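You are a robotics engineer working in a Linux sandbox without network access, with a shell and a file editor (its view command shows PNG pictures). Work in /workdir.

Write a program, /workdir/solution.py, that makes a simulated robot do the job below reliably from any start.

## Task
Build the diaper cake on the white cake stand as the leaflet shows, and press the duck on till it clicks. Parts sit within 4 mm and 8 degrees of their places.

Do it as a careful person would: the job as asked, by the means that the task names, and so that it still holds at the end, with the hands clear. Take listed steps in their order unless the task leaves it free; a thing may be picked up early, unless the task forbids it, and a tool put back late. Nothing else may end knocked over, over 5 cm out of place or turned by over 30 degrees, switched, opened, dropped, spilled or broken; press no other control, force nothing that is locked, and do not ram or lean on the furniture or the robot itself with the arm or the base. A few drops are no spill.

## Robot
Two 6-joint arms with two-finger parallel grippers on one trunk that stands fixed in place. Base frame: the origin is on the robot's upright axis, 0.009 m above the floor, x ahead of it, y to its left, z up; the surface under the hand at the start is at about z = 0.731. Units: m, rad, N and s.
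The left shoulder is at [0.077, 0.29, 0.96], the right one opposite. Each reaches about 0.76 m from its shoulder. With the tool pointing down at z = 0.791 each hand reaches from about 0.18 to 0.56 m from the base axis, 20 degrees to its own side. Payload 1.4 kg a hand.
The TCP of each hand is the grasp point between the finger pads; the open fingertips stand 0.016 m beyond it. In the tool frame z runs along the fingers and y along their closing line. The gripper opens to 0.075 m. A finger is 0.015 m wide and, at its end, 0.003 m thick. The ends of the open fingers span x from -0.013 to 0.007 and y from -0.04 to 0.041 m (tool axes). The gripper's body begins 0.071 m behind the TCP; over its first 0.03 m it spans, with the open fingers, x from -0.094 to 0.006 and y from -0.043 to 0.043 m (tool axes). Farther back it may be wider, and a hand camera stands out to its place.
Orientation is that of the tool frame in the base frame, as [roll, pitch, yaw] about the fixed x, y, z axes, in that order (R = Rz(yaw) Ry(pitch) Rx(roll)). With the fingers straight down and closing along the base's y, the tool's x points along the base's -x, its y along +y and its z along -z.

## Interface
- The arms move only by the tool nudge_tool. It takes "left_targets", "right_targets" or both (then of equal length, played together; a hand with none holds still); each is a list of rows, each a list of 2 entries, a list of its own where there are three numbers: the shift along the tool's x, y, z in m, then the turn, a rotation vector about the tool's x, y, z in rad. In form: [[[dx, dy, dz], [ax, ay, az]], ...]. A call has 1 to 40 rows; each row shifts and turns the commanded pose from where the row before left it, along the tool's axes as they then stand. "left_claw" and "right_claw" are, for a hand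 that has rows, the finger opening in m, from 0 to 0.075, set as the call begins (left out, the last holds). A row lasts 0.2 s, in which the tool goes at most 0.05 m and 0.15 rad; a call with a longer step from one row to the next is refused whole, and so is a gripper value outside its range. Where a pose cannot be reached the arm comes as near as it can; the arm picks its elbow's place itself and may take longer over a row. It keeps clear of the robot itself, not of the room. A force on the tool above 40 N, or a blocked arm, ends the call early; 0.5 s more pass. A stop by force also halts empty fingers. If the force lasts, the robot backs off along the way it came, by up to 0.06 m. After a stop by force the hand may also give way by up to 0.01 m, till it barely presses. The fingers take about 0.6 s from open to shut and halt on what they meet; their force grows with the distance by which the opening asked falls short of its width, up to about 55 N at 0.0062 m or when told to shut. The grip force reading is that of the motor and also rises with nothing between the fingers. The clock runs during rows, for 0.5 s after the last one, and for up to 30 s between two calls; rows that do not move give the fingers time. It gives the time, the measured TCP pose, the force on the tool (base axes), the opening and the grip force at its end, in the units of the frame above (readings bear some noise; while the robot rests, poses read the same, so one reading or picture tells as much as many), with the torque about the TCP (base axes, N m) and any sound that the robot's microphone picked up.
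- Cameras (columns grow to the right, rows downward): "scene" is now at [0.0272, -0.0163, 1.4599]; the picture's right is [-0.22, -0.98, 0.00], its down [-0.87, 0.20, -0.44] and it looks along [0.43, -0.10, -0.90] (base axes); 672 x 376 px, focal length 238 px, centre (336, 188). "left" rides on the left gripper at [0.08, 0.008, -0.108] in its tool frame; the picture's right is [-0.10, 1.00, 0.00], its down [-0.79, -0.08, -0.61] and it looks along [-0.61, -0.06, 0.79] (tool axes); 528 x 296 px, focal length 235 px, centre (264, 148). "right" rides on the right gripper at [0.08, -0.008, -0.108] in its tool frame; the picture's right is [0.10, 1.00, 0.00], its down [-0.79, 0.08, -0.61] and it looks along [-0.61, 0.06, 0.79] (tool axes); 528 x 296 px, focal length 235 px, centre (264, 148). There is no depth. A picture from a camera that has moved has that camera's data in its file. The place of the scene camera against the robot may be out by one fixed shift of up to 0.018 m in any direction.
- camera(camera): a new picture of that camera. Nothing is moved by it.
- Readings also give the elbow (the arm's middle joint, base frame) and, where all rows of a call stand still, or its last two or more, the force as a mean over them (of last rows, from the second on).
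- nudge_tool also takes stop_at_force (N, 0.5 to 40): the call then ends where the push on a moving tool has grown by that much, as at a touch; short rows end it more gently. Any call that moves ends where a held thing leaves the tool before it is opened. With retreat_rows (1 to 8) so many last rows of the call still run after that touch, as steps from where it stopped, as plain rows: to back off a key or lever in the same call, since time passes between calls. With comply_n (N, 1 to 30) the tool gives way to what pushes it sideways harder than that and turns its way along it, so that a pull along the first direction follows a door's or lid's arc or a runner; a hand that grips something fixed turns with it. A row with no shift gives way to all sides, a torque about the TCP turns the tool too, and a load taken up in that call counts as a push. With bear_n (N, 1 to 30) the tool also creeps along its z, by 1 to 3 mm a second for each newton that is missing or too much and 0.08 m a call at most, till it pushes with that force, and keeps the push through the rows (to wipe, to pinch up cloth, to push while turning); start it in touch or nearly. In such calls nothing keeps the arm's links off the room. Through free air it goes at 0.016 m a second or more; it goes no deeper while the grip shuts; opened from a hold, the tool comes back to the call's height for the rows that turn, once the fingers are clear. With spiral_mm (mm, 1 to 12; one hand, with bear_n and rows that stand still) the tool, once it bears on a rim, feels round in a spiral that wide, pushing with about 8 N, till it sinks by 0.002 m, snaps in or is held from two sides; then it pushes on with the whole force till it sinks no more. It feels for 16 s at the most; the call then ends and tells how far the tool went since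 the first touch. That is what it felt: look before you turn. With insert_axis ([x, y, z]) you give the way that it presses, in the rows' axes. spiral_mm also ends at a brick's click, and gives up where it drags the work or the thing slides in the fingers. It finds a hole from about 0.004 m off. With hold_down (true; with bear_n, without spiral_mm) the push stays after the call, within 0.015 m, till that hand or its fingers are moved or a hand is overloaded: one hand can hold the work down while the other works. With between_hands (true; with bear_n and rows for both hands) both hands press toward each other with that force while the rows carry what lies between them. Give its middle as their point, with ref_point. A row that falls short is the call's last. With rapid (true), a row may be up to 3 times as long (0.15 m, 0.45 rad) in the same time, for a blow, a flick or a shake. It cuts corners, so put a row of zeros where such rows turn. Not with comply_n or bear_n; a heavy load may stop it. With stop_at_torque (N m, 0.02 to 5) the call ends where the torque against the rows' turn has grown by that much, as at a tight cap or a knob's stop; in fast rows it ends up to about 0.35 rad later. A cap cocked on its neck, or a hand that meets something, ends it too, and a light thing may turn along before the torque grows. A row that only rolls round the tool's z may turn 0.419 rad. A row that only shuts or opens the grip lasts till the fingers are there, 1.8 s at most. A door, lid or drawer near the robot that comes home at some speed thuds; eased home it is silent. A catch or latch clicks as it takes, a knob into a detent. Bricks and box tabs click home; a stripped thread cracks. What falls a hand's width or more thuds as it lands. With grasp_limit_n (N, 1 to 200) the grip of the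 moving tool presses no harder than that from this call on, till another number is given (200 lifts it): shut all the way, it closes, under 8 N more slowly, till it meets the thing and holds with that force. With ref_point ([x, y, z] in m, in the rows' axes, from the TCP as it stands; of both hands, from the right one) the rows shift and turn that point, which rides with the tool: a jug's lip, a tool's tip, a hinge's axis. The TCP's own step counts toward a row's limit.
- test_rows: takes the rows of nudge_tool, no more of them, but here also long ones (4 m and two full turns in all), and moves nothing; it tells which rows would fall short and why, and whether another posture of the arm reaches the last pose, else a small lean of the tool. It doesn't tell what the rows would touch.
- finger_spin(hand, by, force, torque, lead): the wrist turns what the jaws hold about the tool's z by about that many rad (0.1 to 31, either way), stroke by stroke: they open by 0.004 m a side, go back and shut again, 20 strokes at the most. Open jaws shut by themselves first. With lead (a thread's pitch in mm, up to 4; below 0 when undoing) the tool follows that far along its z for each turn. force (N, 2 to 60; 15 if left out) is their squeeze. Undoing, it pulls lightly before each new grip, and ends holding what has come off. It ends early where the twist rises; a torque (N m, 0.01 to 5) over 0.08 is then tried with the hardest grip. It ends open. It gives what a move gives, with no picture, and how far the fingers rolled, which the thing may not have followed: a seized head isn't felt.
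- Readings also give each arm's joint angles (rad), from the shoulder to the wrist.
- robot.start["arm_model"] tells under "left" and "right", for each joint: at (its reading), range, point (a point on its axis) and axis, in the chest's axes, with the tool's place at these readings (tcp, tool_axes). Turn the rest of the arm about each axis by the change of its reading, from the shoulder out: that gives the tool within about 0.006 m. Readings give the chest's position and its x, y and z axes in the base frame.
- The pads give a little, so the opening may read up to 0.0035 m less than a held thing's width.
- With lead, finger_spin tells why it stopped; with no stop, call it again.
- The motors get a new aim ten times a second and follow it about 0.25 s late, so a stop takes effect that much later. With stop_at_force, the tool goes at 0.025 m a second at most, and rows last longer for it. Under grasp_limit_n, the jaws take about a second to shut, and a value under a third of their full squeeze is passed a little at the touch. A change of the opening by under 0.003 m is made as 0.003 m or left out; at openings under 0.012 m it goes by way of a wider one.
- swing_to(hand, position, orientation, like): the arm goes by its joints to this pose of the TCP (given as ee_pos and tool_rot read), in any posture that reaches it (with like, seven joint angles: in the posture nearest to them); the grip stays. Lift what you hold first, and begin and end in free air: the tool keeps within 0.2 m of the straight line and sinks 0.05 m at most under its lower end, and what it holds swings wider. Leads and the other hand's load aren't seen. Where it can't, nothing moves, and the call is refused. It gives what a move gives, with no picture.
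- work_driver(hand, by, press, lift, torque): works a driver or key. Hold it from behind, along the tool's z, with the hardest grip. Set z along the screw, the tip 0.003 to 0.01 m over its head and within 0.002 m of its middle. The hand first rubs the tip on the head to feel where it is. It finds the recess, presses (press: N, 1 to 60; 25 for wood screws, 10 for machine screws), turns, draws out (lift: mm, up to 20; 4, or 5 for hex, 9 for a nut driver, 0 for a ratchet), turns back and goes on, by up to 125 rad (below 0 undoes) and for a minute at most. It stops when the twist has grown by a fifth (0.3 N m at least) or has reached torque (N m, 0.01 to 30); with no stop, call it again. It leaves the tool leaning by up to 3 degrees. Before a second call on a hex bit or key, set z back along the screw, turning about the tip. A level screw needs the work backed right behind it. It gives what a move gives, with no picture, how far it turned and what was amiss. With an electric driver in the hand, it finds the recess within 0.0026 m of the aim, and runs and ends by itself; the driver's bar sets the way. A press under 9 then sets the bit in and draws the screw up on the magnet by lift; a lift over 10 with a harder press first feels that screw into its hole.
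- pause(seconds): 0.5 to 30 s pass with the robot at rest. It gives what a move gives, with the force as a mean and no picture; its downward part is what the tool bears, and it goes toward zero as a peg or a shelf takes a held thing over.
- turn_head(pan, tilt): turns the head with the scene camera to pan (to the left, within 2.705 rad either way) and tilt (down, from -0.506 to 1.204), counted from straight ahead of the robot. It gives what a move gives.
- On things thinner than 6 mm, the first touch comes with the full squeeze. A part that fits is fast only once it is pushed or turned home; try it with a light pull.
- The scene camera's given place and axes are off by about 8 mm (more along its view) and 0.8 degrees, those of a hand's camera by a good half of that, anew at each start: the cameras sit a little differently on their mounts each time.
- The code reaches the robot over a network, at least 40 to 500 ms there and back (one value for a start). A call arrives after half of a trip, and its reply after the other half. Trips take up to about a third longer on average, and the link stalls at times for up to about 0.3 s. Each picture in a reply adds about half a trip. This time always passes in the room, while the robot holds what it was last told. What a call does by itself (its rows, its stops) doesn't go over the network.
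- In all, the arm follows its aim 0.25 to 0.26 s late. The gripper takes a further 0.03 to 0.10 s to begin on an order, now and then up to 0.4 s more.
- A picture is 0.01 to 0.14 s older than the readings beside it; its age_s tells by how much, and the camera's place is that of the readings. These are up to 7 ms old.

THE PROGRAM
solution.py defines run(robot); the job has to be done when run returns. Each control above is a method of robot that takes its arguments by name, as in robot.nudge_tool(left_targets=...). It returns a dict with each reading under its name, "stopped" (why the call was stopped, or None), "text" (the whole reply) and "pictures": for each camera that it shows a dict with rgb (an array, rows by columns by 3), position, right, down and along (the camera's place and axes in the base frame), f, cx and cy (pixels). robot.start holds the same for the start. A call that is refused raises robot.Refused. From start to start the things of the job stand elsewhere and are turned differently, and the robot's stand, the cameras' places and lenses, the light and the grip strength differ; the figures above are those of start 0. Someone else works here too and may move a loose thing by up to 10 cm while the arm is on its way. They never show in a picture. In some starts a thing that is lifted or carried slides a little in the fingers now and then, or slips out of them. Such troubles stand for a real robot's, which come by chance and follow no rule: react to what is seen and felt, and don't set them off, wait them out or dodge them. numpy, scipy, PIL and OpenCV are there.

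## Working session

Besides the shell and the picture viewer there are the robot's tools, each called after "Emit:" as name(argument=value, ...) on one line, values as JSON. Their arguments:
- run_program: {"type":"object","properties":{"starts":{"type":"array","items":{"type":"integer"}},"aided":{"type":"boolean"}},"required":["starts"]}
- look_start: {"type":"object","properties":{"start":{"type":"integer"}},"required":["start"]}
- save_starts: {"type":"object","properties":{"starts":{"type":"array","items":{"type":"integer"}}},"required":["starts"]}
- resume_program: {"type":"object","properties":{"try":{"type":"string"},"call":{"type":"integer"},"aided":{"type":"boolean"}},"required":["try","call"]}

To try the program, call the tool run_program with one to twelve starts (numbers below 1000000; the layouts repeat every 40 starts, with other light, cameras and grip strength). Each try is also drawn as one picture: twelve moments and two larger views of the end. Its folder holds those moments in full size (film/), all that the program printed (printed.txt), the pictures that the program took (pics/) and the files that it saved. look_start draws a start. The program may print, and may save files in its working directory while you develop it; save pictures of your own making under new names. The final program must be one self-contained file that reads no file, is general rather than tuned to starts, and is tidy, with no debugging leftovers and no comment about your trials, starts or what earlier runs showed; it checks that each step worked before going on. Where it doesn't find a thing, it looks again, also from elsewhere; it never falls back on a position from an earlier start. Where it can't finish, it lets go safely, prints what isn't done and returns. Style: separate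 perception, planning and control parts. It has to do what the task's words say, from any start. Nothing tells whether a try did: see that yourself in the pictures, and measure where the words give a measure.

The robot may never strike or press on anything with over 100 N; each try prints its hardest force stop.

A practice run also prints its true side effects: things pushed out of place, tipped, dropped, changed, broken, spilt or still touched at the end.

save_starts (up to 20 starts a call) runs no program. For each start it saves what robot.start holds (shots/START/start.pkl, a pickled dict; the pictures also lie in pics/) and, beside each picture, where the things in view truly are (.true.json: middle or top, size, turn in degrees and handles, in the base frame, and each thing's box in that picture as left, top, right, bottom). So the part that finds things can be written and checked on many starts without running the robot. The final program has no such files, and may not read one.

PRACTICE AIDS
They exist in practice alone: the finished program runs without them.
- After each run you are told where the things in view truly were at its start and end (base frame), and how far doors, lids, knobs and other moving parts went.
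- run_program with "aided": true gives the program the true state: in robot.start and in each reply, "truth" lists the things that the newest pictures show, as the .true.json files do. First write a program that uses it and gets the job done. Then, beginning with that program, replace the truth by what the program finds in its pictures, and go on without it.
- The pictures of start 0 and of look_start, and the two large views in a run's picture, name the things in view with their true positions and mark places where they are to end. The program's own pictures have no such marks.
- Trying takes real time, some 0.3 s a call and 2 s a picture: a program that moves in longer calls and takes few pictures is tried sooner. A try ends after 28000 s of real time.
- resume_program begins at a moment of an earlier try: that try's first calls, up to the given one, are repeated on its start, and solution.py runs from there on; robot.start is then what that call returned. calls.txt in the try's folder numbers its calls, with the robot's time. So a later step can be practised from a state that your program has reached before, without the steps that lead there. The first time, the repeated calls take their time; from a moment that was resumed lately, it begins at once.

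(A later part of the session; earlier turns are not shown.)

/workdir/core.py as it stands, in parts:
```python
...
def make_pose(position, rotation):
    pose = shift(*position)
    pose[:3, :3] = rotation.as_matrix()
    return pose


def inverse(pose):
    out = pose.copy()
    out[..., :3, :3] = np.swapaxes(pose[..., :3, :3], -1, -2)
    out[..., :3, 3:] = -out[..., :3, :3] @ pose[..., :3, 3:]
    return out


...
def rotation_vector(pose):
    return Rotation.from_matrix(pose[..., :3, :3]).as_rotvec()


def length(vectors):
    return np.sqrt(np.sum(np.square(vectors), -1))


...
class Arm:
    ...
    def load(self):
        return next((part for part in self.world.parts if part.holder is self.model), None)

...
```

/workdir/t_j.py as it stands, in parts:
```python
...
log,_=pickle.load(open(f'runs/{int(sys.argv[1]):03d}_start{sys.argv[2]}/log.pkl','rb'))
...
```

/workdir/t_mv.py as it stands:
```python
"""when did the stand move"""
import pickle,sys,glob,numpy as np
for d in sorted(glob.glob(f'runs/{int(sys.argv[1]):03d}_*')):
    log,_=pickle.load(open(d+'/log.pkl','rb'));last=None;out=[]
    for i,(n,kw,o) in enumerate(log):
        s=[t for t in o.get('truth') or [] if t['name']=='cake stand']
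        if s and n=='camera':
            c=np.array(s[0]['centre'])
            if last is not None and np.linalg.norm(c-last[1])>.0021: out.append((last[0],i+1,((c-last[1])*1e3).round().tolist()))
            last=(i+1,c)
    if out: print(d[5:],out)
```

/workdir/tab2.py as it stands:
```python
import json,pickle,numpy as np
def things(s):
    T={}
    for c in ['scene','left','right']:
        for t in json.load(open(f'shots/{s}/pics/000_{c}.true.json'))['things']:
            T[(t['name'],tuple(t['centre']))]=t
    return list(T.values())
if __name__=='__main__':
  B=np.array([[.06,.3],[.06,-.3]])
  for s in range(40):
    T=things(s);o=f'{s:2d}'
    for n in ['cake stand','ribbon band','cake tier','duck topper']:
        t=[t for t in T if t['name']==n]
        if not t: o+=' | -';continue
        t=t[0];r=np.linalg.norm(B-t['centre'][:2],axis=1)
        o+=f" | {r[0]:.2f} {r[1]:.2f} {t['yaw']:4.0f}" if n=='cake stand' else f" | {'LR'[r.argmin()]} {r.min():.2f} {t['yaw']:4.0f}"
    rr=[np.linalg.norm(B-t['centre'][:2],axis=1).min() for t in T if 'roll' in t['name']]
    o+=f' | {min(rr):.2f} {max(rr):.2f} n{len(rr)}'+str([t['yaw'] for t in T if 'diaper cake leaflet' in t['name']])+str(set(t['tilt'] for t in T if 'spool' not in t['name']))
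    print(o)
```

```bash
cd /workdir && cat dbg.py e7.py build.py; cat t_j.py; cat tr.sh; cat score.py
```

```text
import pickle, time, traceback
np.set_printoptions(precision=1, suppress=True, linewidth=200)
REC = None
def say(*a):
    with open('trace.txt', 'a') as f: print(len(REC.log), *a, file=f)
class Recorder:
    def __init__(self, robot):
        global REC; REC = self
        self.r = robot; self.start = robot.start; self.Refused = robot.Refused; self.log = []; self.looks = []; self.truth = robot.start.get('truth') or []; self.t0 = time.time()
    def __getattr__(self, name):
        def call(**kw):
            out = getattr(self.r, name)(**kw)
            self.log.append((name, kw, {k: v for k, v in out.items() if k != 'pictures'}))
            if name == 'camera': self.truth = out.get('truth') or []
            else:
                odd = {k: v for k, v in out.items() if v and not k.startswith(('left_', 'right_', 'chest', 'head')) and 'joints allow' not in k and k not in ('time', 'text', 'truth', 'pictures')}
                if odd: say('   !!', odd)
            return out
        return call
    def save(self):
        pickle.dump((self.log, self.looks), open('log.pkl', 'wb'))
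def versus(w, p):
    """estimate minus truth, both counted from the stand (mm)"""
    T = [t for t in REC.truth if t['name'] == p.kind.name]; S = [t for t in REC.truth if t['name'] == 'cake stand']
    if S: REC.stand = S[0]
    if p.anchor is None or not T or not w.of(STAND) or 'stand' not in vars(REC): return ''
    mine = p.middle - w.of(STAND)[0].pose[:3, 3]
    bow = lambda t: circle({BAND: .003, TIER: .001}.get(p.kind, 0), 0, t['yaw'] * DEG + BOW)
    d = [mine - (np.array(t['centre']) - bow(t) - REC.stand['centre'] + [0, 0, .105]) for t in T]; i = int(np.argmin(length(np.array(d))))
    return f"est-true {d[i] * 1e3} true yaw {T[i]['yaw']} tilt {T[i]['tilt']}"
def state(w, p):
    if not w.of(STAND): return ''
    P = p.pose
    return f"{p.kind.name[:6]} at {(p.middle - w.of(STAND)[0].pose[:3, 3]) * 1e3} yaw {heading(P[:3, 0]) / DEG:.0f} tilt {np.arccos(min(1, P[2, 2])) / DEG:.1f} {versus(w, p)}"
def hook(cls, name, before=None, after=None):
    f = getattr(cls, name)
    def g(self, *a, **k):
        if before: before(self, *a, **k)
        out = f(self, *a, **k)
        if after: after(self, out, *a, **k)
        return out
    setattr(cls, name, g)
FOCUS = [None]
def _fit(w, sup, view, *a, **k):
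    REC.looks.append((len(REC.log), view.name, view.pose, np.packbits(view.hidden > 0), [(p.kind.name, p.pose) for p in w.parts], REC.truth))
    p = FOCUS[0]; n = sum(a for a, b in sup.values())
    say('  look', view.name, f'all {n} {sum(a * b for a, b in sup.values()) / max(n, 1):.2f}', f'part {sup[p][0]} {sup[p][1]:.2f} ' + state(w, p) if p in sup else '')
hook(World, 'look', after=lambda w, v, *a, **k: _fit(w, v.support, v))
hook(World, 'search', after=lambda w, o, v: _fit(w, {}, v))
hook(World, 'gone', after=lambda w, out, v: out and say('  GONE', [(p.kind.name, p.middle.round(2).tolist(), np.round(presence(v, (p.kind, p.pose), w.shapes()), 2).tolist()) for p in out]))
def _pick(b, arm, part, grasp, *a, **k):
    FOCUS[0] = part; t = part.pose @ grasp
    say('PICK', arm.side, part.kind.name, (part.middle * 1e3).round(), f'pitch {np.arccos(-t[2, 2]) / DEG:.0f} q {arm.model.solve(t)} t={time.time() - REC.t0:.0f} cpu={time.process_time():.0f}')
hook(Builder, 'pick', before=_pick)
hook(Builder, 'place', before=lambda b, arm, part, seat, *a, **k: say('PLACE', 'cake' if seat.stand else 'table', seat.local[:3, 3] * 1e3, f'yaw {heading(seat.local[:3, 0]) / DEG:.0f}'))
hook(Arm, 'glide', after=lambda a, o, tool, *x, **k: say('  glide miss', a.miss(tool) * 1e3, f'z {tool[2, 3] * 1e3:.0f} F', a.reply[a.side + '_contact_force']))
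hook(Arm, 'settle', after=lambda a, o, tool, tol, point=(0, 0, 0), *x, **k: say('  settle miss', a.miss(tool, point) * 1e3))
hook(Arm, 'grip', after=lambda a, o, *x, **k: say('  grip', x, a.model.gap, a.reply[a.side + '_grip_force']))

def is_start(robot, *ns):
    return any(np.allclose(robot.start['left_ee_pos'], STARTS[n], atol=.002) for n in ns)
STARTS = {0: [0.307, 0.1274, 0.9614], 1: [0.3026, 0.1376, 0.9666], 2: [0.3509, 0.178, 0.9632], 3: [0.3135, 0.1035, 0.9729], 4: [0.2886, 0.4181, 0.9773], 5: [0.3081, 0.2437, 0.9685], 6: [0.2879, 0.4307, 0.9701], 7: [0.3322, 0.2762, 1.0135], 8: [0.3037, 0.1369, 0.9677], 9: [0.2924, 0.4145, 0.9806], 10: [0.2771, 0.4424, 1.009], 11: [0.285, 0.1733, 0.9989], 12: [0.2827, 0.4364, 0.9729], 13: [0.3094, 0.1296, 1.0093], 14: [0.2848, 0.2748, 1.0123], 15: [0.2708, 0.4468, 0.97], 16: [0.3001, 0.1568, 1.0289], 17: [0.2801, 0.3952, 1.0083], 18: [0.2553, 0.0965, 1.0135], 19: [0.2843, 0.4319, 1.0102], 20: [0.3254, 0.2233, 0.972], 21: [0.3207, 0.0874, 0.9637], 22: [0.3239, 0.2233, 1.004], 23: [0.3266, 0.2247, 1.0005], 24: [0.1979, 0.5214, 0.9652], 25: [0.3225, 0.2254, 1.0025], 26: [0.3553, 0.2547, 0.9686], 27: [0.3538, 0.2511, 0.9629], 28: [0.3291, 0.218, 0.975], 29: [0.2672, 0.0659, 0.9772], 30: [0.2785, 0.4409, 1.0092], 31: [0.3212, 0.2299, 0.9664], 32: [0.3369, 0.252, 0.9645], 33: [0.3465, 0.1894, 0.9623], 34: [0.2968, 0.1505, 0.9689], 35: [0.264, 0.4669, 1.0064], 36: [0.2951, 0.4074, 0.9601], 37: [0.3246, 0.2234, 0.986], 38: [0.3341, 0.2078, 0.973], 39: [0.3052, 0.1323, 0.9696]}
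_init = Failed.__init__
B = []
def dump():
    class P(pickle.Pickler):
        def persistent_id(s, o):
            if o is REC: return 'robot'
            if isinstance(o, Kind): return o.name
            if isinstance(o, type) and globals().get(o.__name__) is o: return o.__name__
    if len(B) < 5:
        B.append(0)
        with open(f'state{len(REC.log)}.pkl', 'wb') as f: P(f).dump(B[0])
Failed.__init__ = lambda s, *a: (say('FAILED', *a), dump(), _init(s, *a))[2]
hook(Builder, 'inspect', after=lambda b, o, p: p.kind not in ROLLS and say('BOW', p.oriented, state(b.world, p)))
hook(Builder, 'release', after=lambda b, o, arm, part, seat, c: say('RELEASED', f'misfit {seat.misfit(part):.2f}', state(b.world, part)))
_work = Builder.work
def work(b):
    try: _work(b)
    except Failed: raise
    except Exception: say('FAILED', traceback.format_exc()); raise
Builder.work = work
MOST_SETBACKS = 7
def run(robot):
    robot = Recorder(robot)
    B.append(Builder(robot)); B[0].build()
    robot.camera(camera='scene')
    robot.save()
"""build.py [debug file ...]: concatenates src/p*.py (+ debug parts) into solution.py; always writes core.py"""
import sys,glob
code=''.join(open(f).read() for f in sorted(glob.glob('/workdir/src/p*.py')))
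open('/workdir/core.py','w').write(code)
if len(sys.argv)>1:
    open('/workdir/solution.py','w').write(code+''.join('\n\n'+open(f).read() for f in sys.argv[1:] if f!='final'))
import pickle,sys,numpy as np
np.set_printoptions(precision=3,suppress=True,linewidth=200)
log,_=pickle.load(open(f'runs/{int(sys.argv[1]):03d}_start{sys.argv[2]}/log.pkl','rb'))
for i in range(int(sys.argv[3]),int(sys.argv[4])+1):
    n,kw,o=log[i-1]
    if n!='nudge_tool': continue
    h='left' if 'left_targets' in kw else 'right'
    print(i,h[0],(np.array(o[h+'_ee_pos'])*1e3).round(1),np.array(o[h+'_joint angles']).round(2),'F',o[h+'_contact_force'],o[h+'_finger_gap'],[k[:60] for k in o if 'joints allow' in k or 'short' in k], (o['stopped'] or '')[:50])
#!/bin/bash
# tr.sh RUN START from to
awk -v a=$3 -v b=$4 '$1+0>=a && $1+0<=b' runs/$(printf %03d $1)_start$2/trace.txt | sed 's/  */ /g; s/\[ /[/g; s/est-true/e/; s/true yaw/ty/; s/\.0 tilt/ t/g; s/ miss//; s/ look//; s/ F \[.*//; s/diaper at//; s/ribbon at//; s/duck t at//; s/cake t at//; s/terry at//' | cut -c1-170
"""score.py RUN [starts]: true final errors from an aided run's log"""
import pickle,sys,glob,numpy as np
D=np.pi/180
def wrap(a): return (a+180)%360-180
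def final(log):
    S=None;rolls={'diaper roll':[],'terry roll':[]};one={}
    for n,kw,o in log:
        T=o.get('truth') or [];s=[t for t in T if t['name']=='cake stand']
        if not s: continue
        S=s[0]
        for t in T:
            d=(np.array(t['centre'])-S['centre'])*1e3+[0,0,105];c=complex(*d[:2])*np.exp(-1j*S['yaw']*D)
            if t['name'] in rolls and abs(c)<65 and abs(d[2]-(63.5 if 'diaper' in t['name'] else 152.5))<6:
                rolls[t['name']]=[r for r in rolls[t['name']] if abs(r[0]-c)>20]+[(c,t['tilt'])]
            elif t['name'] in ('ribbon band','cake tier','duck topper'):
                y=t['yaw']-S['yaw'];one[t['name']]=(c-{'r':-3j,'c':-1j,'d':.7}[t['name'][0]]*np.exp(1j*y*D),d[2]-{'r':39,'c':128,'d':232}[t['name'][0]],y,t['tilt'])
    return rolls,one
def errs(rolls,ph):
    return [np.array([abs(c-r*np.exp(1j*(ph+a+np.arange(n)*360/n)*D)).min() for c,_ in rolls[k]]) for k,r,a,n in (('diaper roll',49.7,90,7),('terry roll',31,45,4))]
def report(rolls,one):
    if 'ribbon band' not in one: return 'no band'
    b=one['ribbon band'][2];P=b+np.arange(-10,10,.25)
    ph=P[np.argmin([np.sum(np.concatenate(errs(rolls,p)+[[0]])**2) for p in P])];e=errs(rolls,ph)
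    return (f"diapers {e[0].round(1)} terry {e[1].round(1)} (by band's turn max {np.concatenate(errs(rolls,b)+[[0]]).max():.1f}) tilt {max([0]+[t for k in rolls for _,t in rolls[k]])} "
      +' '.join(f"{k.split()[k[0]!='d']} {abs(v[0]):.1f}/{v[1]:.0f}/{wrap(v[2]-ph):.0f}°" for k,v in one.items()))
if __name__=='__main__':
    for d in sorted(glob.glob(f'runs/{int(sys.argv[1]):03d}_*'),key=lambda d:int(d.split('start')[1])):
        log,looks=pickle.load(open(d+'/log.pkl','rb'));r=final(log)
        print(d.split('start')[1],report(*r),'snap' if any('snap' in (o.get('heard') or '') for _,_,o in log) else 'NO SNAP')
```

```bash
cd /workdir && cat > t_st.py <<'EOF'
import pickle,glob,collections
C=collections.Counter(); ex={}
for d in sorted(glob.glob('runs/0[12][0-9]_*')):
    if int(d[5:8])<16: continue
    try: log,_=pickle.load(open(d+'/log.pkl','rb'))
    except Exception as e: continue
    for i,(n,kw,o) in enumerate(log):
        if o.get('stopped'):
            k=o['stopped'][:45]; C[k]+=1; ex.setdefault(k,[]).append((d[5:],i+1,o['stopped']))
for k in C:
    print(C[k],ex[k][0][2]); print('   ',[e[:2] for e in ex[k]][:12])
EOF
python t_st.py; python t_j.py 24 61 748 775; ./tr.sh 24 61 745 775
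```

```text
1 stopped in row 7 (right hand): the held thing left the tool; the commanded pose is now the measured one
    [('016_start1', 34)]
3 stopped in row 5 (right hand): the held thing left the tool; the commanded pose is now the measured one
    [('017_start0', 680), ('022_start23', 627), ('024_start57', 750)]
1 stopped in row 23 (left hand): the held thing left the tool; the commanded pose is now the measured one
    [('020_start6', 58)]
1 stopped in row 6 (left hand): the arm was blocked (hand on something outside); the commanded pose is now the measured one
    [('024_start61', 764)]
748 r [ 502.1 -190.3  996.2] [ 0.04  0.28  0.    1.63  0.6   0.83 -0.78] F [-0.6, -0.6, -0.5] 0.0751 ["right joints allow a turn about the tool's z of"] 
751 l [ 579.5  -90.  1000.2] [ 0.61  0.68  0.    1.59 -0.66  1.45  0.03] F [0.5, -0.9, 2.0] 0.0 ["left joints allow a turn about the tool's z of"] 
752 l [578.9 -89.9 999.1] [ 0.61  0.68  0.    1.59 -0.66  1.44  0.03] F [1.5, -0.2, 1.6] 0.0 ["left joints allow a turn about the tool's z of"] 
753 l [579.2 -89.6 999.5] [ 0.61  0.68  0.    1.6  -0.67  1.44  0.02] F [1.1, -0.3, 1.4] 0.0 ["left joints allow a turn about the tool's z of"] 
754 l [579.6 -90.1 999. ] [ 0.61  0.68  0.    1.59 -0.67  1.45  0.03] F [0.0, 0.4, 0.5] 0.0 ["left joints allow a turn about the tool's z of"] 
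755 l [579.7 -89.7 988.1] [ 0.61  0.7   0.    1.6  -0.69  1.45  0.03] F [3.6, -3.0, 0.4] 0.0 ["left joints allow a turn about the tool's z of"] 
756 l [579.2 -89.9 980.8] [ 0.61  0.71  0.    1.61 -0.71  1.45  0.03] F [0.4, 0.5, 1.9] 0.0 ["left joints allow a turn about the tool's z of"] 
757 l [579.6 -89.8 975.4] [ 0.61  0.72  0.    1.62 -0.73  1.45  0.03] F [0.6, -0.1, 1.2] 0.0 ["left joints allow a turn about the tool's z of"] 
758 l [579.7 -90.4 972.3] [ 0.61  0.74  0.    1.62 -0.75  1.45  0.03] F [0.2, 0.4, 2.5] 0.0 ["left joints allow a turn about the tool's z of"] 
759 l [579.9 -90.8 970. ] [ 0.61  0.74  0.    1.63 -0.76  1.44  0.02] F [0.0, 0.3, 5.9] 0.0 ["left joints allow a turn about the tool's z of"] 
760 l [579.3 -91.1 968.4] [ 0.61  0.74  0.    1.63 -0.77  1.44  0.02] F [-2.0, 2.0, 8.5] 0.0 ["left joints allow a turn about the tool's z of"] 
761 l [578.7 -91.6 965.8] [ 0.61  0.75  0.    1.63 -0.77  1.44  0.02] F [-1.1, 1.6, 10.9] 0.0 ["left joints allow a turn about the tool's z of"] 
762 l [578.4 -91.5 964.6] [ 0.61  0.75  0.    1.63 -0.77  1.44  0.01] F [-1.6, 1.2, 13.7] 0.0 ["left joints allow a turn about the tool's z of"] 
763 l [576.7 -91.5 960.3] [ 0.61  0.75  0.    1.64 -0.78  1.44  0.01] F [-0.1, -0.4, 16.3] 0.0 ["left joints allow a turn about the tool's z of"] 
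764 l [577.8 -89.4 975.4] [ 0.61  0.74  0.    1.66 -0.87  1.44  0.02] F [-6.3, 4.3, 2.2] 0.0 ["left joints allow a turn about the tool's z of"] stopped in row 6 (left hand): the arm was blocked 
765 l [581.  -95.7 970. ] [ 0.61  0.75  0.    1.59 -0.73  1.44  0.01] F [-2.6, 2.0, 3.2] 0.0 ["left joints allow a turn about the tool's z of"] 
766 l [ 588.  -100.1  986. ] [ 0.61  0.74  0.    1.47 -0.51  1.44  0.01] F [-3.5, 1.6, -2.0] 0.0 ["left joints allow a turn about the tool's z of"] 
767 r [ 172.1 -510.  1056.8] [-1.07 -0.42  0.    1.9   1.12  1.58 -0.01] F [1.9, -1.6, 2.5] 0.0751 ["right joints allow a turn about the tool's z of"] 
768 l [ 192.5  506.  1091.5] [-0.92 -0.35  0.    1.71  1.23  1.71  0.05] F [1.9, 1.0, 2.3] 0.0 ["left joints allow a turn about the tool's z of"] 
747 grip (0,) 0.0 35.2
749 left all 91 1.00 part 91 1.00  [-0.4 0.4 233. ] yaw 46 tilt 0.0 e [-1.4 -0.6 -1. ] ty 47 t 0
750 right all 223 0.95 part 97 0.97  [-0.4 0.2 233. ] yaw 46 tilt 0.0 e [-1.4 -0.8 -1. ] ty 47 t 0
751 glide [0.8 1. 1.4] z 277
754 settle [0.8 0.9 0.2]
755 glide [1.1 1.4 -1.7] z 268
756 glide [0.6 1.3 1.1] z 258
757 glide [1. 1.5 0.7] z 253
758 glide [1. 1. 0.6] z 250
764 !! {'stopped': 'stopped in row 6 (left hand): the arm was blocked (hand on something outside); the commanded pose is now the measured one', 'heard': 'snap', 'stops so
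765 !! {'stops so far': 1}
766 !! {'stops so far': 1}
766 glide [7.6 -5.1 -20.2] z 283
767 !! {'stops so far': 1}
768 !! {'stops so far': 1}Traceback (most recent call last):
  File "/workdir/t_j.py", line 5, in <module>
    n,kw,o=log[i-1]
           ~~~^^^^^
IndexError: list index out of range
```

```bash
cd /workdir && cat src/p0_model.py | sed -n 1,260p
```

```text
"""Builds the diaper cake: band, seven diaper rolls, tier, four terry rolls, duck.

The file has five parts: models, perception, planning, control and the job itself.
Poses are 4 x 4 matrices in a world frame: the base frame, moved up so that the table top is z = 0.
"""
import copy
import functools
import itertools

import cv2
import numpy as np
from scipy import ndimage
from scipy.optimize import least_squares
from scipy.sparse import csgraph
from scipy.spatial.transform import Rotation

# ======================================================================================
# Models: geometry, the arms and the parts
# ======================================================================================

X, Y, Z = range(3)
DEG = np.pi / 180
SIDES = {'left': 1, 'right': -1}


class Failed(Exception):
    """A step did not work."""


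class Slipped(Failed):
    """A part has left the fingers."""


def shift(x=0.0, y=0.0, z=0.0):
    pose = np.zeros(np.broadcast(x, y, z).shape + (4, 4)) + np.eye(4)
    pose[..., 0, 3], pose[..., 1, 3], pose[..., 2, 3] = x, y, z
    return pose


def turn(axis, angle):
    pose = np.zeros(np.shape(angle) + (4, 4)) + np.eye(4)
    i, j = (axis + 1) % 3, (axis + 2) % 3
    pose[..., i, i] = pose[..., j, j] = np.cos(angle)
    pose[..., j, i], pose[..., i, j] = np.sin(angle), -np.sin(angle)
    return pose


def make_pose(position, rotation):
    pose = shift(*position)
    pose[:3, :3] = rotation.as_matrix()
    return pose


def inverse(pose):
    out = pose.copy()
    out[..., :3, :3] = np.swapaxes(pose[..., :3, :3], -1, -2)
    out[..., :3, 3:] = -out[..., :3, :3] @ pose[..., :3, 3:]
    return out


def carry(pose, points):
    """The points (n x 3), given in the pose's frame, in the frame outside it."""
    return points @ np.swapaxes(pose[..., :3, :3], -1, -2) + pose[..., None, :3, 3]


def displaced(pose, step):
    """The pose shifted by step[:3] and turned about its own origin by step[3:]."""
    out = pose.copy()
    out[:3, :3] = cv2.Rodrigues(np.array(step[3:], float))[0] @ pose[:3, :3]
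    out[:3, 3] += step[:3]
    return out


def mirrored(pose):
    """The pose of a symmetric thing as a mirror across y shows it."""
    flip = np.diag([1, -1, 1, 1])
    return flip @ pose @ flip


def rotation_vector(pose):
    return Rotation.from_matrix(pose[..., :3, :3]).as_rotvec()


def length(vectors):
    return np.sqrt(np.sum(np.square(vectors), -1))


def heading(vector):
    return np.arctan2(vector[..., 1], vector[..., 0])


def wrap(angle):
    return (angle + np.pi) % (2 * np.pi) - np.pi


def round_angles(count):
    return np.arange(count) * 2 * np.pi / count


def circle(radius, z, angles):
    return np.stack(np.broadcast_arrays(radius * np.cos(angles), radius * np.sin(angles), z), -1)


def grid(*axes):
    return np.stack(np.meshgrid(*axes, indexing='ij'), -1).reshape(-1, len(axes)).astype(float)


def pointing(yaw, pitch):
    """Tool orientation with a level closing line; pitch swings the fingers from down to ahead."""
    return turn(Z, yaw) @ turn(Y, np.pi - pitch)


# ---- The arms ----

TABLE_HEIGHT = 0.738  # nominal; the cameras find the true one
JOINT_AXES = (Z, Y, Y, Y, X, Z)
LINKS = shift(*np.array([[.02, 0, 0], [0, 0, .264], [-.06, 0, .245], [0, 0, .074], [0, 0, 0],
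                         [.044, 0, .1663]]).T)
JOINT_LOW = np.array([-2.0, -1.5, 0.34, -1.53, -1.5, -2.05])
JOINT_HIGH = np.array([2.0, 2.05, 3.0, 1.53, 1.5, 2.05])
WIDE_OPEN = 0.075


def link_frames(joints):
    """The frames of the six joints and of the tool, from the shoulder."""
    frames, pose = [], np.eye(4)
    for i, axis in enumerate(JOINT_AXES):
        frames.append(pose @ turn(axis, joints[..., i]))
        pose = frames[-1] @ LINKS[i]
    return np.stack(frames + [pose], -3)


def solve_joints(tool):
    """Joint angles for tool poses given from the shoulder; too far a pose gives a straight elbow."""
    wrist = (tool @ inverse(LINKS[5]))[..., :3, 3]
    swing = heading(wrist)
    local = turn(Z, -swing) @ tool
    slope = np.arctan2(local[..., 0, 2], local[..., 2, 2]) % (2 * np.pi)
    out = length(wrist[..., :2]) - LINKS[0, X, 3] - LINKS[3, Z, 3] * np.sin(slope)
    up = wrist[..., 2] - LINKS[3, Z, 3] * np.cos(slope)
    upper, fore = length(LINKS[1:3, :3, 3])
    bend = np.arccos(np.clip((out ** 2 + up ** 2 - upper ** 2 - fore ** 2) / (2 * upper * fore), -1, 1))
    shoulder = np.arctan2(out, up) - np.arctan2(fore * np.sin(bend), upper + fore * np.cos(bend))
    elbow = bend - np.arctan2(LINKS[2, X, 3], LINKS[2, Z, 3])
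    return np.stack([swing, shoulder, elbow, slope - shoulder - elbow,
                     np.arcsin(np.clip(-local[..., 1, 2], -1, 1)),
                     np.arctan2(local[..., 1, 0], local[..., 1, 1])], -1)


def joint_room(joints):
    """How far the nearest joint is from its limit; negative beyond it. A nearly straight elbow
    counts by the little reach that it has left."""
    room = np.minimum(joints - JOINT_LOW, JOINT_HIGH - joints).min(-1)
    bend = joints[..., 2] - JOINT_LOW[2]
    return np.minimum(room, .45 * bend * (abs(bend) + .25))


def ball_row(start, end, radius, count):
    return np.c_[np.linspace(start, end, count), np.full(count, radius)]


def finger_balls():
    """One finger as balls (x, y, z, radius) in the tool frame, with its pad at y = 0."""
    rows = []
    for z in (.0145, .011, .007, .003, -.002, -.007, -.013, -.019, -.026, -.034, -.043, -.053):
        radius = np.interp(z, (-.055, -.046, -.014, .013), (.0233, .0195, .0065, .003)) / 2
        back = np.interp(z, (-.058, -.044, .0134, .016), (-.085, -.0573, -.009, -.005)) + radius
        front = .0072 - radius
        count = int((front - back) / max(.005, radius)) + 2
        rows.append(ball_row((back, radius, z), (front, radius, z), radius, count))
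    corners = [[.004, .0205, -.055, .004], [.0045, .0168, -.046, .0035], [.0045, .0105, -.03, .003]]
    return np.vstack(rows + [corners, ball_row((-.082, .019, -.057), (-.052, .018, -.052), .009, 4)])


FINGER_BALLS = finger_balls()
PALM_BALLS = np.vstack([ball_row((x, -.031, -.075), (x, .031, -.075), .014, 5)
                        for x in np.linspace(-.082, -.006, 6)])
CAMERA_BALLS = np.vstack([ball_row((-.01, 0, -.118), (.07, 0, -.118), .008, 9),
                          ball_row((.087, -.008, -.118), (.087, .008, -.118), .016, 2)])
MOTOR_BALLS = np.vstack([ball_row((-.044, 0, -.11), (-.044, 0, -.185), .034, 4),
                         ball_row((-.086, -.012, -.103), (-.086, .012, -.103), .02, 2)])
LINK_BALLS = {1: ball_row((0, 0, .1), (0, 0, .264), .042, 5),
              2: ball_row((-.06, 0, .01), (-.06, 0, .245), .036, 7),
              3: ball_row((-.065, 0, .02), (-.065, 0, .074), .038, 2)}
SHELF_BALLS = grid(np.linspace(-.08, .155, 20), np.linspace(-.432, .432, 40), [-.094], [.004])  # z from the shoulders


def body_distance(points):
    """How far points are from the robot's shelf, shoulders and mast, beyond the room it keeps there."""
    x, y, z = points[..., X], abs(points[..., Y]), points[..., Z]
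    shelf = length(np.maximum(np.stack([x - .145, y - .42, z - .1], -1), 0)) - .026
    shoulder = np.hypot(np.maximum(np.hypot(x - .06, y - .3) - .05, 0), np.maximum(z - .22, 0)) - .028
    return np.minimum(np.minimum(shelf, shoulder), np.hypot(x + .02, y) - .105)


def hand_pieces(gap):
    """The hand as groups of balls in the tool frame: two fingers, palm, motor, camera."""
    finger = FINGER_BALLS + [0, gap / 2, 0, 0]
    return [finger, finger * [1, -1, 1, 1], PALM_BALLS, MOTOR_BALLS, CAMERA_BALLS]


# ---- The parts ----

WOOD, WHITE, BLUE, YELLOW, ORANGE, TAN, VAGUE = range(7)
PLATE_TOP, DISC_TOP, HUB_TOP, DOWEL_TOP, PEG_TOP = 0.016, 0.021, 0.066, 0.197, 0.210
ROLL_RADIUS, ROLL_HEIGHT = 0.021, 0.085
TIER_FLOOR = 0.004


class Kind:
    """A part's shape: tubes (inner radius, outer radius, bottom, top, colour) about its z axis
    and eggs (centre, half axes, tilt about y, colour). VAGUE pieces give no outline."""

    def __init__(self, name, count, tubes, eggs=(), roughness=0.0003, rounding=0.0):
        self.name, self.count, self.tubes = name, count, tubes
        self.roughness, self.rounding = roughness, rounding
        self.eggs = [(shift(*centre) @ turn(Y, tilt), np.array(half), colour)
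                     for centre, half, tilt, colour in eggs]
        self.radius = max([tube[1] for tube in tubes] + [abs(c[X]) + h[X] for c, h, _, _ in eggs])
        self.height = max([tube[3] for tube in tubes] + [c[Z] + h[Z] for c, h, _, _ in eggs])
        self.size = np.hypot(self.radius, self.height / 2)

    def distance(self, points):
        """Signed distance from the shape of points given in its frame."""
        across, up = np.hypot(points[..., X], points[..., Y]), points[..., Z]
        nearest = np.full(up.shape, np.inf)
        for inner, outer, bottom, top, _ in self.tubes:
            a = np.maximum(across - outer, inner - across) if inner else across - outer
            b = np.maximum(up - top, bottom - up)
            nearest = np.minimum(nearest, np.where((a > 0) & (b > 0), np.hypot(a, b), np.maximum(a, b)))
        for frame, half, _ in self.eggs:
            unit = carry(inverse(frame), points) / half + 1e-9
            nearest = np.minimum(nearest, length(unit) * (length(unit) - 1) / length(unit / half))
        return nearest


STAND = Kind('cake stand', 1, [(0, .0999, .001, .014, WHITE), (0, .097, .014, PLATE_TOP, WHITE),
                               (0, .07, PLATE_TOP, DISC_TOP, WHITE),
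                               (0, .0276, DISC_TOP, .0578, TAN), (0, .025, .0578, HUB_TOP, VAGUE),
                               (0, .008, HUB_TOP, DOWEL_TOP, TAN), (0, .0049, DOWEL_TOP, .2087, TAN)])
BAND = Kind('ribbon band', 1, [(.0728, .0757, 0, .0457, WHITE), (.0757, .0759, .0048, .04, BLUE)])
TIER = Kind('cake tier', 1, [(.0085, .0602, .001, TIER_FLOOR, WHITE), (.0538, .0566, TIER_FLOOR, .0433, WHITE),
                             (.0566, .0568, .0079, .0391, BLUE)])
DIAPER = Kind('diaper roll', 7, [(0, ROLL_RADIUS, 0, .0843, WHITE), (ROLL_RADIUS, .0212, .0398, .0436, TAN)],
              roughness=0.0005, rounding=0.0038)
TERRY = Kind('terry roll', 4, [(0, ROLL_RADIUS, 0, .0843, YELLOW), (ROLL_RADIUS, .0212, .0396, .0439, WHITE)],
             roughness=0.0005, rounding=0.0038)
DUCK = Kind('duck topper', 1, [(0, .016, 0, .016, BLUE)],
            [((0, 0, .0298), (.0266, .0183, .0159), 0, YELLOW), ((.0119, 0, .0526), (.013,) * 3, 0, YELLOW),
             ((-.0239, 0, .0386), (.0099, .0067, .0049), .695, YELLOW),
             ((.0264, 0, .0508), (.0073, .0065, .0028), 0, ORANGE)])
KINDS = (STAND, BAND, TIER, DUCK, TERRY, DIAPER)
ROLLS, RINGS, PEGGED = (DIAPER, TERRY), (BAND, TIER), (TIER, DUCK)
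BOW = -90 * DEG  # where a ring has its bow, in its own frame
# A bow's half width, how far it stands out, the height of its middle and the half height of its ends.
BOW_SIZES = {BAND: (.02575, .003, .02575, .008), TIER: (.0192, .00225, .0265, .006)}

# How things rest on the table when they are not upright.
DUCK_LYING = shift(0, .029, .026) @ turn(Y, -4.6 * DEG) @ turn(X, 106 * DEG)
ROLL_LYING = shift(-ROLL_HEIGHT / 2, 0, ROLL_RADIUS) @ turn(Y, 90 * DEG)
```

```bash
cd /workdir && cat t_pr.py; cat > t_pb.py <<'EOF'
import pickle,sys,glob
from core import *
np.set_printoptions(precision=1,suppress=True,linewidth=200)
def pose(o,h): return make_pose(o[h+'_ee_pos'],Rotation.from_euler('xyz',o[h+'_tool_rot']))
for d in sys.argv[1:]:
  for d in sorted(glob.glob('runs/'+d)):
    log,_=pickle.load(open(d+'/log.pkl','rb'))
    idx=[i for i,(n,kw,o) in enumerate(log) if 'snap' in (o.get('heard') or '')]
    if not idx: continue
    i=idx[0]; kw=log[i][1]; h='left' if 'left_targets' in kw else 'right'
    if log[i][2][h+'_finger_gap']>.005: print(d,'held');continue
    j=i
    while len(log[j][1].get(h+'_targets',[]))==6: j-=1
    P=pose(log[j][2],h); P0=P.copy(); print(d)
    for k in range(j+1,i+3):
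        n,kw,o=log[k]
        for s,r in kw[h+'_targets']: P=P@make_pose(s,Rotation.from_rotvec(r))
        M=pose(o,h)
        print('  ',k+1,'cmd-meas',(P-M)[:3,3]*1e3,f'{length(rotation_vector(inverse(P)@M)):.2f} rad','meas',(M-P0)[:3,3]*1e3,'F',o[h+'_contact_force'],o.get('heard') or '')
EOF
python t_pb.py 024_start61 024_start40 024_start46 024_start48; python - <<'EOF'
import pickle
log,_=pickle.load(open('/workdir/runs/024_start61/log.pkl','rb'))
print(log[763][2]['text'])
EOF
```

```text
from tools import *
import glob
for run in map(int,sys.argv[1:]):
  for d in sorted(glob.glob(f'runs/{run:03d}_*')):
    log,L=pickle.load(open(d+'/log.pkl','rb'))
    tr=[l.split(None,1) for l in open(d+'/trace.txt') if l[0].isdigit()];o=[]
    e=[int(a) for a,b in tr if b.startswith('RELEASED') and 'duck' in b]
    if not e: continue
    last=0
    for i,(n,kw,r) in enumerate(log):
        if i>e[-1] and n=='nudge_tool':
            s='left' if 'left_targets' in kw else 'right';rows=np.array(kw[s+'_targets'])
            if len(rows)==6 and abs(rows[-2:]).max()==0 and abs(rows[0]-rows[3]).max()<2e-3:
                if i!=last+1: p0=np.array(log[i-1][2][s+'_ee_pos']);o.append('|')
                last=i;dp=(np.array(r[s+'_ee_pos'])-p0)*1e3
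                o.append(f"{r[s+'_contact_force'][2]:.0f}N({length(dp[:2]):.0f},{dp[2]:.0f})"+('*' if r.get('heard') else ''))
    print(d[5:],*o)
runs/024_start61
   759 cmd-meas [-12.7   7.7 -59.4] 0.18 rad meas [ 0.2 -0.4 -2.3] F [0.0, 0.3, 5.9] 
   760 cmd-meas [-22.8  14.7 -93.3] 0.29 rad meas [-0.4 -0.7 -3.9] F [-2.0, 2.0, 8.5] 
   761 cmd-meas [ -35.1   23.4 -124.8] 0.38 rad meas [-1.  -1.2 -6.5] F [-1.1, 1.6, 10.9] 
   762 cmd-meas [ -49.9   33.  -156.1] 0.49 rad meas [-1.3 -1.1 -7.7] F [-1.6, 1.2, 13.7] 
   763 cmd-meas [ -65.3   44.2 -182.3] 0.59 rad meas [ -3.   -1.1 -12. ] F [-0.1, -0.4, 16.3] 
   764 cmd-meas [ -85.3   54.5 -225.8] 0.76 rad meas [-1.9  1.   3.1] F [-6.3, 4.3, 2.2] snap
   765 cmd-meas [ -95.8   63.2 -230.6] 0.77 rad meas [ 1.3 -5.3 -2.3] F [-2.6, 2.0, 3.2] 
   766 cmd-meas [ -62.5   39.9 -207.8] 0.66 rad meas [ 8.3 -9.7 13.7] F [-3.5, 1.6, -2.0] 
runs/024_start40
   571 cmd-meas [ -8.6  -2.3 -29.4] 0.12 rad meas [-0.4  0.2 -0.9] F [-0.3, -0.3, 5.5] 
   572 cmd-meas [-14.9  -4.6 -46.1] 0.20 rad meas [-0.9  0.9 -1.7] F [-1.4, -1.0, 7.4] 
   573 cmd-meas [-22.1  -6.2 -61.2] 0.26 rad meas [-1.5  0.6 -3.7] F [0.3, -0.8, 11.6] snap
   574 cmd-meas [ 0.4 -0.1  0.9] 0.01 rad meas [-0.4  0.1 -0.9] F [1.4, 0.0, 0.0] 
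   575 cmd-meas [ 1.7  0.5 11.1] 0.02 rad meas [-1.6 -0.5 36. ] F [-0.4, 0.9, -2.5] 
runs/024_start46
   716 cmd-meas [ -9.8   0.3 -28.6] 0.12 rad meas [ 0.1 -0.3 -2.4] F [-0.2, -0.3, 5.8] 
   717 cmd-meas [-17.    0.3 -45.5] 0.20 rad meas [ 0.  -0.3 -3.4] F [0.5, -0.3, 8.9] 
   718 cmd-meas [-25.6   1.2 -61.2] 0.27 rad meas [ 0.2 -1.2 -5.1] F [-0.9, -1.0, 10.8] 
   719 cmd-meas [-34.4   0.8 -75.8] 0.34 rad meas [-0.4 -0.8 -7.2] F [1.6, 1.1, 12.7] snap
   720 cmd-meas [-0.4  1.2  1.8] 0.01 rad meas [ 0.4 -1.2 -1.8] F [1.3, 0.5, 1.3] 
   721 cmd-meas [0.8 1.  9.3] 0.02 rad meas [-2.2 -0.7 32.5] F [-0.7, 0.6, -2.3] 
runs/024_start48
   746 cmd-meas [ -9.3   6.7 -55.6] 0.17 rad meas [-0.5  0.  -2.4] F [0.7, 1.2, 5.4] 
   747 cmd-meas [-17.9  13.1 -87.4] 0.27 rad meas [-0.7 -0.3 -4.2] F [-1.5, 0.6, 7.9] 
   748 cmd-meas [ -28.6   21.1 -117.1] 0.36 rad meas [-0.9 -0.5 -7. ] F [-2.2, 1.4, 10.7] 
   749 cmd-meas [ -41.3   29.8 -145.7] 0.46 rad meas [-1.1  0.  -9.4] F [-0.7, 2.0, 13.7] snap
   750 cmd-meas [ 0.3 -0.2  0.9] 0.02 rad meas [-0.3  0.2 -0.9] F [-2.3, 1.3, 1.5] 
   751 cmd-meas [ 0.8  0.1 24.9] 0.03 rad meas [-2.4  1.5 30.4] F [-0.1, 0.6, -3.1] 
time: 1386.8
left_ee_pos: [0.5778, -0.0894, 0.9754]
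left_tool_rot: [-0.424, 1.538, -1.162]
left_contact_force: [-6.3, 4.3, 2.2]
left_mean force: [-3.31, 2.59, 19.38]
left_moment: [0.04, 0.08, 0.01]
left_finger_gap: 0.0
left_grip_force: 34.9
left_joint angles: [0.611, 0.745, 0.0, 1.663, -0.867, 1.443, 0.017]
left_elbow: [0.2232, 0.1859, 1.1539]
right_ee_pos: [0.5022, -0.1914, 0.9965]
right_tool_rot: [-3.096, 0.936, -2.044]
right_contact_force: [-0.6, 0.6, 0.1]
right_mean force: [-3.25, -0.3, -0.81]
right_moment: [0.02, 0.01, -0.04]
right_finger_gap: 0.0751
right_grip_force: 0.1
right_joint angles: [0.042, 0.276, 0.0, 1.63, 0.602, 0.826, -0.778]
right_elbow: [0.1521, -0.296, 1.214]
left joints allow a turn about the tool's z of: [1.92, -1.92]
chest position: [0.0001, 0.0001, 0.96]
chest axes: [[1.0, 0.0, 0.0001], [0.0, 1.0, 0.0], [-0.0001, 0.0, 1.0]]
head pan, tilt: [0.075, 0.887]
heard: snap
stops so far: 1
stopped in row 6 (left hand): the arm was blocked (hand on something outside); the commanded pose is now the measured one
```

```bash
cd /workdir && python t_pr.py 17 18 19 20 21 22 23 24 | sed 's/_start/ /' | awk '{printf "%s %s ", $1,$2; n=NF; for(i=(n>4?n-1:3);i<=n;i++) printf "%s ", $i; printf "; "; if (NR%3==0) print ""}'; ls runs | head -30 | tr '\n' ' '; grep -l "blocked" runs/*/printed.txt runs/*/trace.txt 2>/dev/null | head -20
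```

```text
017 0 ; 017 7 9N(1,-4) 12N(1,-8)* ; 002_start1 004_start0 005_start0 005_start32 005_start38 006_start32 007_start32 008_start32 009_start32 010_start14 010_start16 010_start33 010_start35 011_start14 011_start33 012_start12 012_start33 012_start35 013_start32 013_start33 014_start31 014_start32 014_start33 014_start38 015_start0 015_start1 015_start2 015_start3 015_start4 015_start5 runs/024_start61/trace.txtTraceback (most recent call last):
  File "/workdir/t_pr.py", line 5, in <module>
    log,L=pickle.load(open(d+'/log.pkl','rb'))
                      ~~~~^^^^^^^^^^^^^^^^^^^
FileNotFoundError: [Errno 2] No such file or directory: 'runs/018_start7/log.pkl'
```

```bash
cd /workdir && python t_pr.py 19 20 21 22 23 24 2>&1 | sed 's/_start/ /' | awk '{printf "%s %s ", $1,$2; n=NF; for(i=(n>3?n:3);i<=n;i++) printf "%s ", $i; printf "; "; if (NR%5==0) print ""}'; grep -n "swing_to" *.py | head
```

```text
019 2 10N(2,-6)* ; 019 24 15N(3,-13)* ; 019 25 8N(0,-6)* ; 019 5 14N(2,-8)* ; 020 1 10N(1,-9)* ; 
020 10 16N(1,-12)* ; 020 21 12N(1,-8)* ; 020 22 11N(1,-8)* ; 020 25 12N(0,-9)* ; 020 27 17N(1,-8)* ; 
020 3 17N(2,-7)* ; 020 4 11N(2,-8)* ; 021 11 14N(1,-8)* ; 021 12 16N(2,-6)* ; 021 13 13N(3,-10)* ; 
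021 14 11N(1,-7)* ; 021 15 11N(1,-5)* ; 021 16 8N(1,-5)* ; 021 28 13N(2,-10)* ; 021 34 14N(1,-9)* ; 
021 6 8N(0,-4)* ; 021 8 13N(2,-12)* ; 021 9 20N(4,-13)* ; 022 17 17N(2,-10)* ; 022 18 16N(3,-11)* ; 
022 19 17N(2,-11)* ; 022 20 10N(2,-7)* ; 022 23 12N(2,-8)* ; 022 26 13N(4,-9)* ; 022 30 11N(0,-5)* ; 
022 31 18N(2,-12)* ; 022 32 11N(1,-6)* ; 022 33 16N(3,-14)* ; 022 35 14N(1,-9)* ; 023 0 14N(2,-5)* ; 
023 20 12N(1,-6)* ; 023 24 17N(2,-14)* ; 023 29 19N(2,-11)* ; 023 33 17N(4,-16)* ; 023 36 9N(1,-4)* ; 
023 37 12N(1,-7)* ; 023 38 10N(2,-7)* ; 023 39 14N(2,-9)* ; 023 5 14N(1,-8)* ; 023 7 11N(1,-7)* ; 
024 40 12N(2,-4)* ; 024 44 16N(1,-9)* ; 024 46 13N(1,-7)* ; 024 48 14N(1,-9)* ; 024 50 10N(1,-7)* ; 
024 54 11N(2,-7)* ; 024 57 8N(1,-4)* ; 024 61 2N(2,3)* ; 024 62 10N(2,-7)* ; 024 65 10N(2,-10)* ; 
024 70 15N(3,-14)* ; 
```

```bash
cd /workdir && python t_pb.py 021_start9 022_start31 023_start29 023_start33 022_start17 020_start27 023_start24 022_start19| grep -E "runs|snap"; python - <<'EOF'
import pickle,numpy as np
for d,i in (('024_start61',763),('024_start61',764),('024_start61',765)):
    log,_=pickle.load(open(f'/workdir/runs/{d}/log.pkl','rb'))
    print(log[i-1][2]['time']-log[i-2][2]['time'])
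EOF
```

```text
runs/021_start9
   678 cmd-meas [ -44.1   28.2 -164. ] 0.54 rad meas [ -3.6  -0.3 -13. ] F [-0.4, 1.3, 20.5] snap
runs/022_start31
   751 cmd-meas [ -75.2  -25.7 -159.2] 0.59 rad meas [ -2.1  -0.5 -12.3] F [-1.7, -1.3, 18.1] snap
runs/023_start29
   911 cmd-meas [-43.9   5.6 -74.1] 0.42 rad meas [ -1.3  -1.1 -11.5] F [2.0, 1.3, 18.6] snap
runs/023_start33
   654 cmd-meas [ -81.4  -35.1 -141. ] 0.58 rad meas [ -2.2  -2.8 -16.1] F [2.1, 0.9, 17.0] snap
runs/022_start17
   692 cmd-meas [-34.3   4.2 -83.7] 0.41 rad meas [-2.2  0.  -9.6] F [-0.5, 0.1, 16.8] snap
runs/020_start27
   632 cmd-meas [ -32.8    9.8 -119.4] 0.42 rad meas [-1.  -0.5 -8.5] F [-0.1, 0.8, 17.1] snap
runs/023_start24
   823 cmd-meas [ -63.   -43.3 -180.3] 0.58 rad meas [ -1.9  -0.9 -13.8] F [-2.0, -1.5, 17.4] snap
runs/022_start19
   809 cmd-meas [-36.  -16.9 -95.8] 0.44 rad meas [ -1.6   0.9 -10.8] F [-0.9, 0.3, 16.9] snap
1.900000000000091
2.3999999999998636
2.5
```

```bash
cd /workdir && grep -nE "BOW|FAILED|PICK|!!" runs/024_start54/trace.txt | cut -c1-170 | sed -n 8,22p; python t_mv.py 24 2>&1 | tail -12 | cut -c1-250; cat mock.py
```

```text
155:181 PICK right diaper roll [516. 116.  63.] pitch 57 q [ 0.6  0.9  1.4 -0.  -0.4 -0.3] t=514 cpu=59
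201:235 PICK left diaper roll [403. 365.  42.] pitch 45 q [ 0.1  0.2  2.6 -0.4 -0.3 -0.4] t=591 cpu=63
236:271 PICK left diaper roll [360. 456.  42.] pitch 45 q [ 0.6  0.2  2.6 -0.4  0.3  0.3] t=646 cpu=66
282:320 PICK left diaper roll [241. 572.  42.] pitch 45 q [ 0.8  0.2  2.6 -0.2 -0.5 -0.6] t=721 cpu=70
317:354 PICK left diaper roll [305. 335.  42.] pitch 0 q [ 0.1  0.3  2.2  0.6  0.  -0. ] t=775 cpu=72
352:389 PICK left diaper roll [296. 408.  42.] pitch 57 q [0.9 0.2 2.6 0.3 1.  1.5] t=825 cpu=73
389:428 BOW True cake t at [246.9 -92.   21.7] yaw -46 tilt 0.0 est-true [ 0.2  1.3 -0.3] true yaw -46.0 tilt 0
398:440 BOW True cake t at [245.7 -87.7  21.7] yaw -45 tilt 0.0 est-true [ 0.9  2.6 -0.3] true yaw -46.0 tilt 0
399:440 PICK left cake tier [721.  66.  22.] pitch 52 q [-0.4  1.4  0.6  0.4 -0.5 -0.4] t=919 cpu=80
428:478 BOW True cake t at [-142.2  239.8   21.7] yaw -87 tilt 0.0 est-true [-1.2  0.7 -0.3] true yaw -87.0 tilt 0
429:478 PICK left cake tier [334. 394.  22.] pitch 30 q [ 0.1  0.4  2.2  0.2 -0.5 -1.1] t=973 cpu=81
467:521 BOW True cake t at [ -0.5  -0.7 127.7] yaw 126 tilt 0.0 est-true [ 0.4 -0.1 -0.3] true yaw 124.0 tilt 0
468:521 PICK left terry roll [343.  43.  42.] pitch 30 q [-0.8  0.3  2.2  0.1 -0.  -0.1] t=1036 cpu=84
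503:557 PICK left terry roll [543.  15.  42.] pitch 30 q [-0.5  0.9  1.2  0.5 -0.1 -0.2] t=1084 cpu=86
539:592 PICK right terry roll [ 669. -176.   42.] pitch 57 q [ 0.2  0.9  1.5 -0.2 -0.  -0. ] t=1128 cpu=88
024_start54 [(431, 438, [-6.0, 1.0, 0.0]), (713, 732, [10.0, 9.0, 0.0]), (733, 752, [12.0, 10.0, 0.0])]
024_start61 [(750, 769, [4.0, 16.0, 0.0])]
from tools import *
from tab2 import things
class Still:
    Refused=KeyError
    def __init__(s,n): s.start=pickle.load(open(f'shots/{n}/start.pkl','rb'))
    def camera(s,camera): return s.start
def mock(n):
    w=World(Still(n));v=w.picture('scene');w.room=v.room=Room(v)
    for t in things(n):
        if t['name'] in KN:
            k=KN[t['name']];p=[q for q in w.missing if q.kind is k][0];p.put(shift(*t['centre'][:2])@turn(Z,t['yaw']*DEG)@(DUCK_LYING if k is DUCK else np.eye(4)),on_table(.003))
    w.fit(v,8);w.room.map_clutter(w.shapes())
    for h,a in w.arms.items(): a.joints=park_joints(h)
    return w
def restored(run,n,i):
    from ov import load
    get,L,log=load(run,n);v,sh,T=get(i);w=mock(n)
    for p in w.parts: p.lose()
    for k,P in sh: [q for q in w.missing if q.kind is k][0].put(P)
    if v.name=='scene': w.room=Room(v);w.room.map_clutter(w.shapes())
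    return w,v
def state(run,n,i):
    class U(pickle.Unpickler):
        def persistent_load(s,k): return None if k=='robot' else KN.get(k) or globals()[k]
    return U(open(f'/workdir/runs/{run:03d}_start{n}/state{i}.pkl','rb')).load()
```

```bash
cd /workdir && ./tr.sh 24 54 426 440; python t_j.py 24 54 429 437; python - <<'EOF'
import pickle
log,L=pickle.load(open('/workdir/runs/024_start54/log.pkl','rb'))
print([(i,l[0],l[1]) for i,l in enumerate(L) if 415<l[0]<440])
EOF
for d in runs/02[1-4]_*; do n=$(grep -c "settle miss" $d/trace.txt); done; grep -B3 -A6 "claw" /dev/null; python - <<'EOF'
import pickle,glob
for d in sorted(glob.glob('/workdir/runs/02[0-4]_*')):
    log,L=pickle.load(open(d+'/log.pkl','rb'))
    r=[i+1 for i,(n,kw,o) in enumerate(log) if i>12 and 'grasp_limit_n' not in kw and (kw.get('left_claw')==0 or kw.get('right_claw')==0)]
    if r: print(d[14:],r)
EOF
```

```text
426 right all 271 0.99 part 3 1.00  [-5.6 -47.8 63.1] yaw 95 tilt 0.0 e [0.4 0.2 -0.9] ty -112 t 0
428 right all 357 0.98 part 6 1.00  [-5.8 -47.7 63.1] yaw 95 tilt 0.0 e [0.2 0.3 -0.9] ty -112 t 0
428 BOW True  [246.9 -92. 21.7] yaw -46 tilt 0.0 e [0.2 1.3 -0.3] ty -46 t 0
431 left all 237 0.99 part 0 0.00  [-5.8 -47.7 63.1] yaw 95 tilt 0.0 e [0.2 0.3 -0.9] ty -112 t 0
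433 settle [1. 0.4 -2.3]
434 glide [4.1 3.3 15.8] z 60
435 glide [5.2 3.5 3.7] z 60
436 glide [-4. 1.9 -11.4] z 113
438 scene all 485 0.93 part 0 0.00  [-5.1 -47.9 63.1] yaw 96 tilt 0.0 e [0.9 1.1 -0.9] ty -111 t 0
438 scene all 0 0.00 
440 right all 343 0.99 part 5 1.00  [-5. -48. 63.1] yaw 96 tilt 0.0 e [1. 1. -0.9] ty -111 t 0
440 BOW True  [245.7 -87.7 21.7] yaw -45 tilt 0.0 e [0.9 2.6 -0.3] ty -46 t 0
440 PICK left cake tier [721. 66. 22.] pitch 52 q [-0.4 1.4 0.6 0.4 -0.5 -0.4] t=919 cpu=80
429 r [ 179.4 -511.4 1054. ] [-1.05 -0.4   0.    1.89  1.1   1.58  0.01] F [1.6, -0.4, 1.1] 0.075 ["right joints allow a turn about the tool's z of"] 
430 l [705.7  70.9 836.1] [0.26 1.24 0.   0.72 0.4  1.49 1.53] F [-6.5, 0.9, 0.8] 0.0 ["left joints allow a turn about the tool's z of"] 
432 l [701.6  70.4 826.7] [0.26 1.24 0.   0.76 0.38 1.48 1.52] F [4.3, -2.1, -0.4] 0.0 ["left joints allow a turn about the tool's z of"] 
433 l [700.1  70.4 829.2] [0.26 1.24 0.   0.75 0.4  1.48 1.53] F [5.1, -1.4, -0.1] 0.0 ["left joints allow a turn about the tool's z of"] 
434 l [703.5  73.4 807.2] [0.26 1.26 0.   0.81 0.3  1.5  1.53] F [0.6, -0.8, 1.0] 0.0 ["left joints allow a turn about the tool's z of"] 
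435 l [628.9 100.2 795.1] [ 0.24  0.95  0.    1.49 -0.06  1.48  1.52] F [4.6, -0.9, 0.0] 0.0 ["left joints allow a turn about the tool's z of"] 
436 l [634.2  98.8 833.8] [0.24 0.89 0.   1.4  0.11 1.48 1.52] F [-0.3, 0.5, -3.3] 0.0 ["left joints allow a turn about the tool's z of"] 
437 l [ 180.   510.  1051.2] [-1.05 -0.4   0.    1.9   1.1   1.57  0.  ] F [2.7, 0.9, 3.3] 0.0 ["left joints allow a turn about the tool's z of"] 
[(134, 417, 'left'), (135, 418, 'right'), (136, 422, 'left'), (137, 423, 'right'), (138, 426, 'right'), (139, 428, 'right'), (140, 431, 'left'), (141, 438, 'scene'), (142, 438, 'scene')]
020_start21 [627, 639]
021_start14 [336]
023_start2 [344]
023_start24 [482]
024_start42 [343, 360, 371, 383]
024_start54 [430]
024_start61 [622, 633, 643, 653]
```

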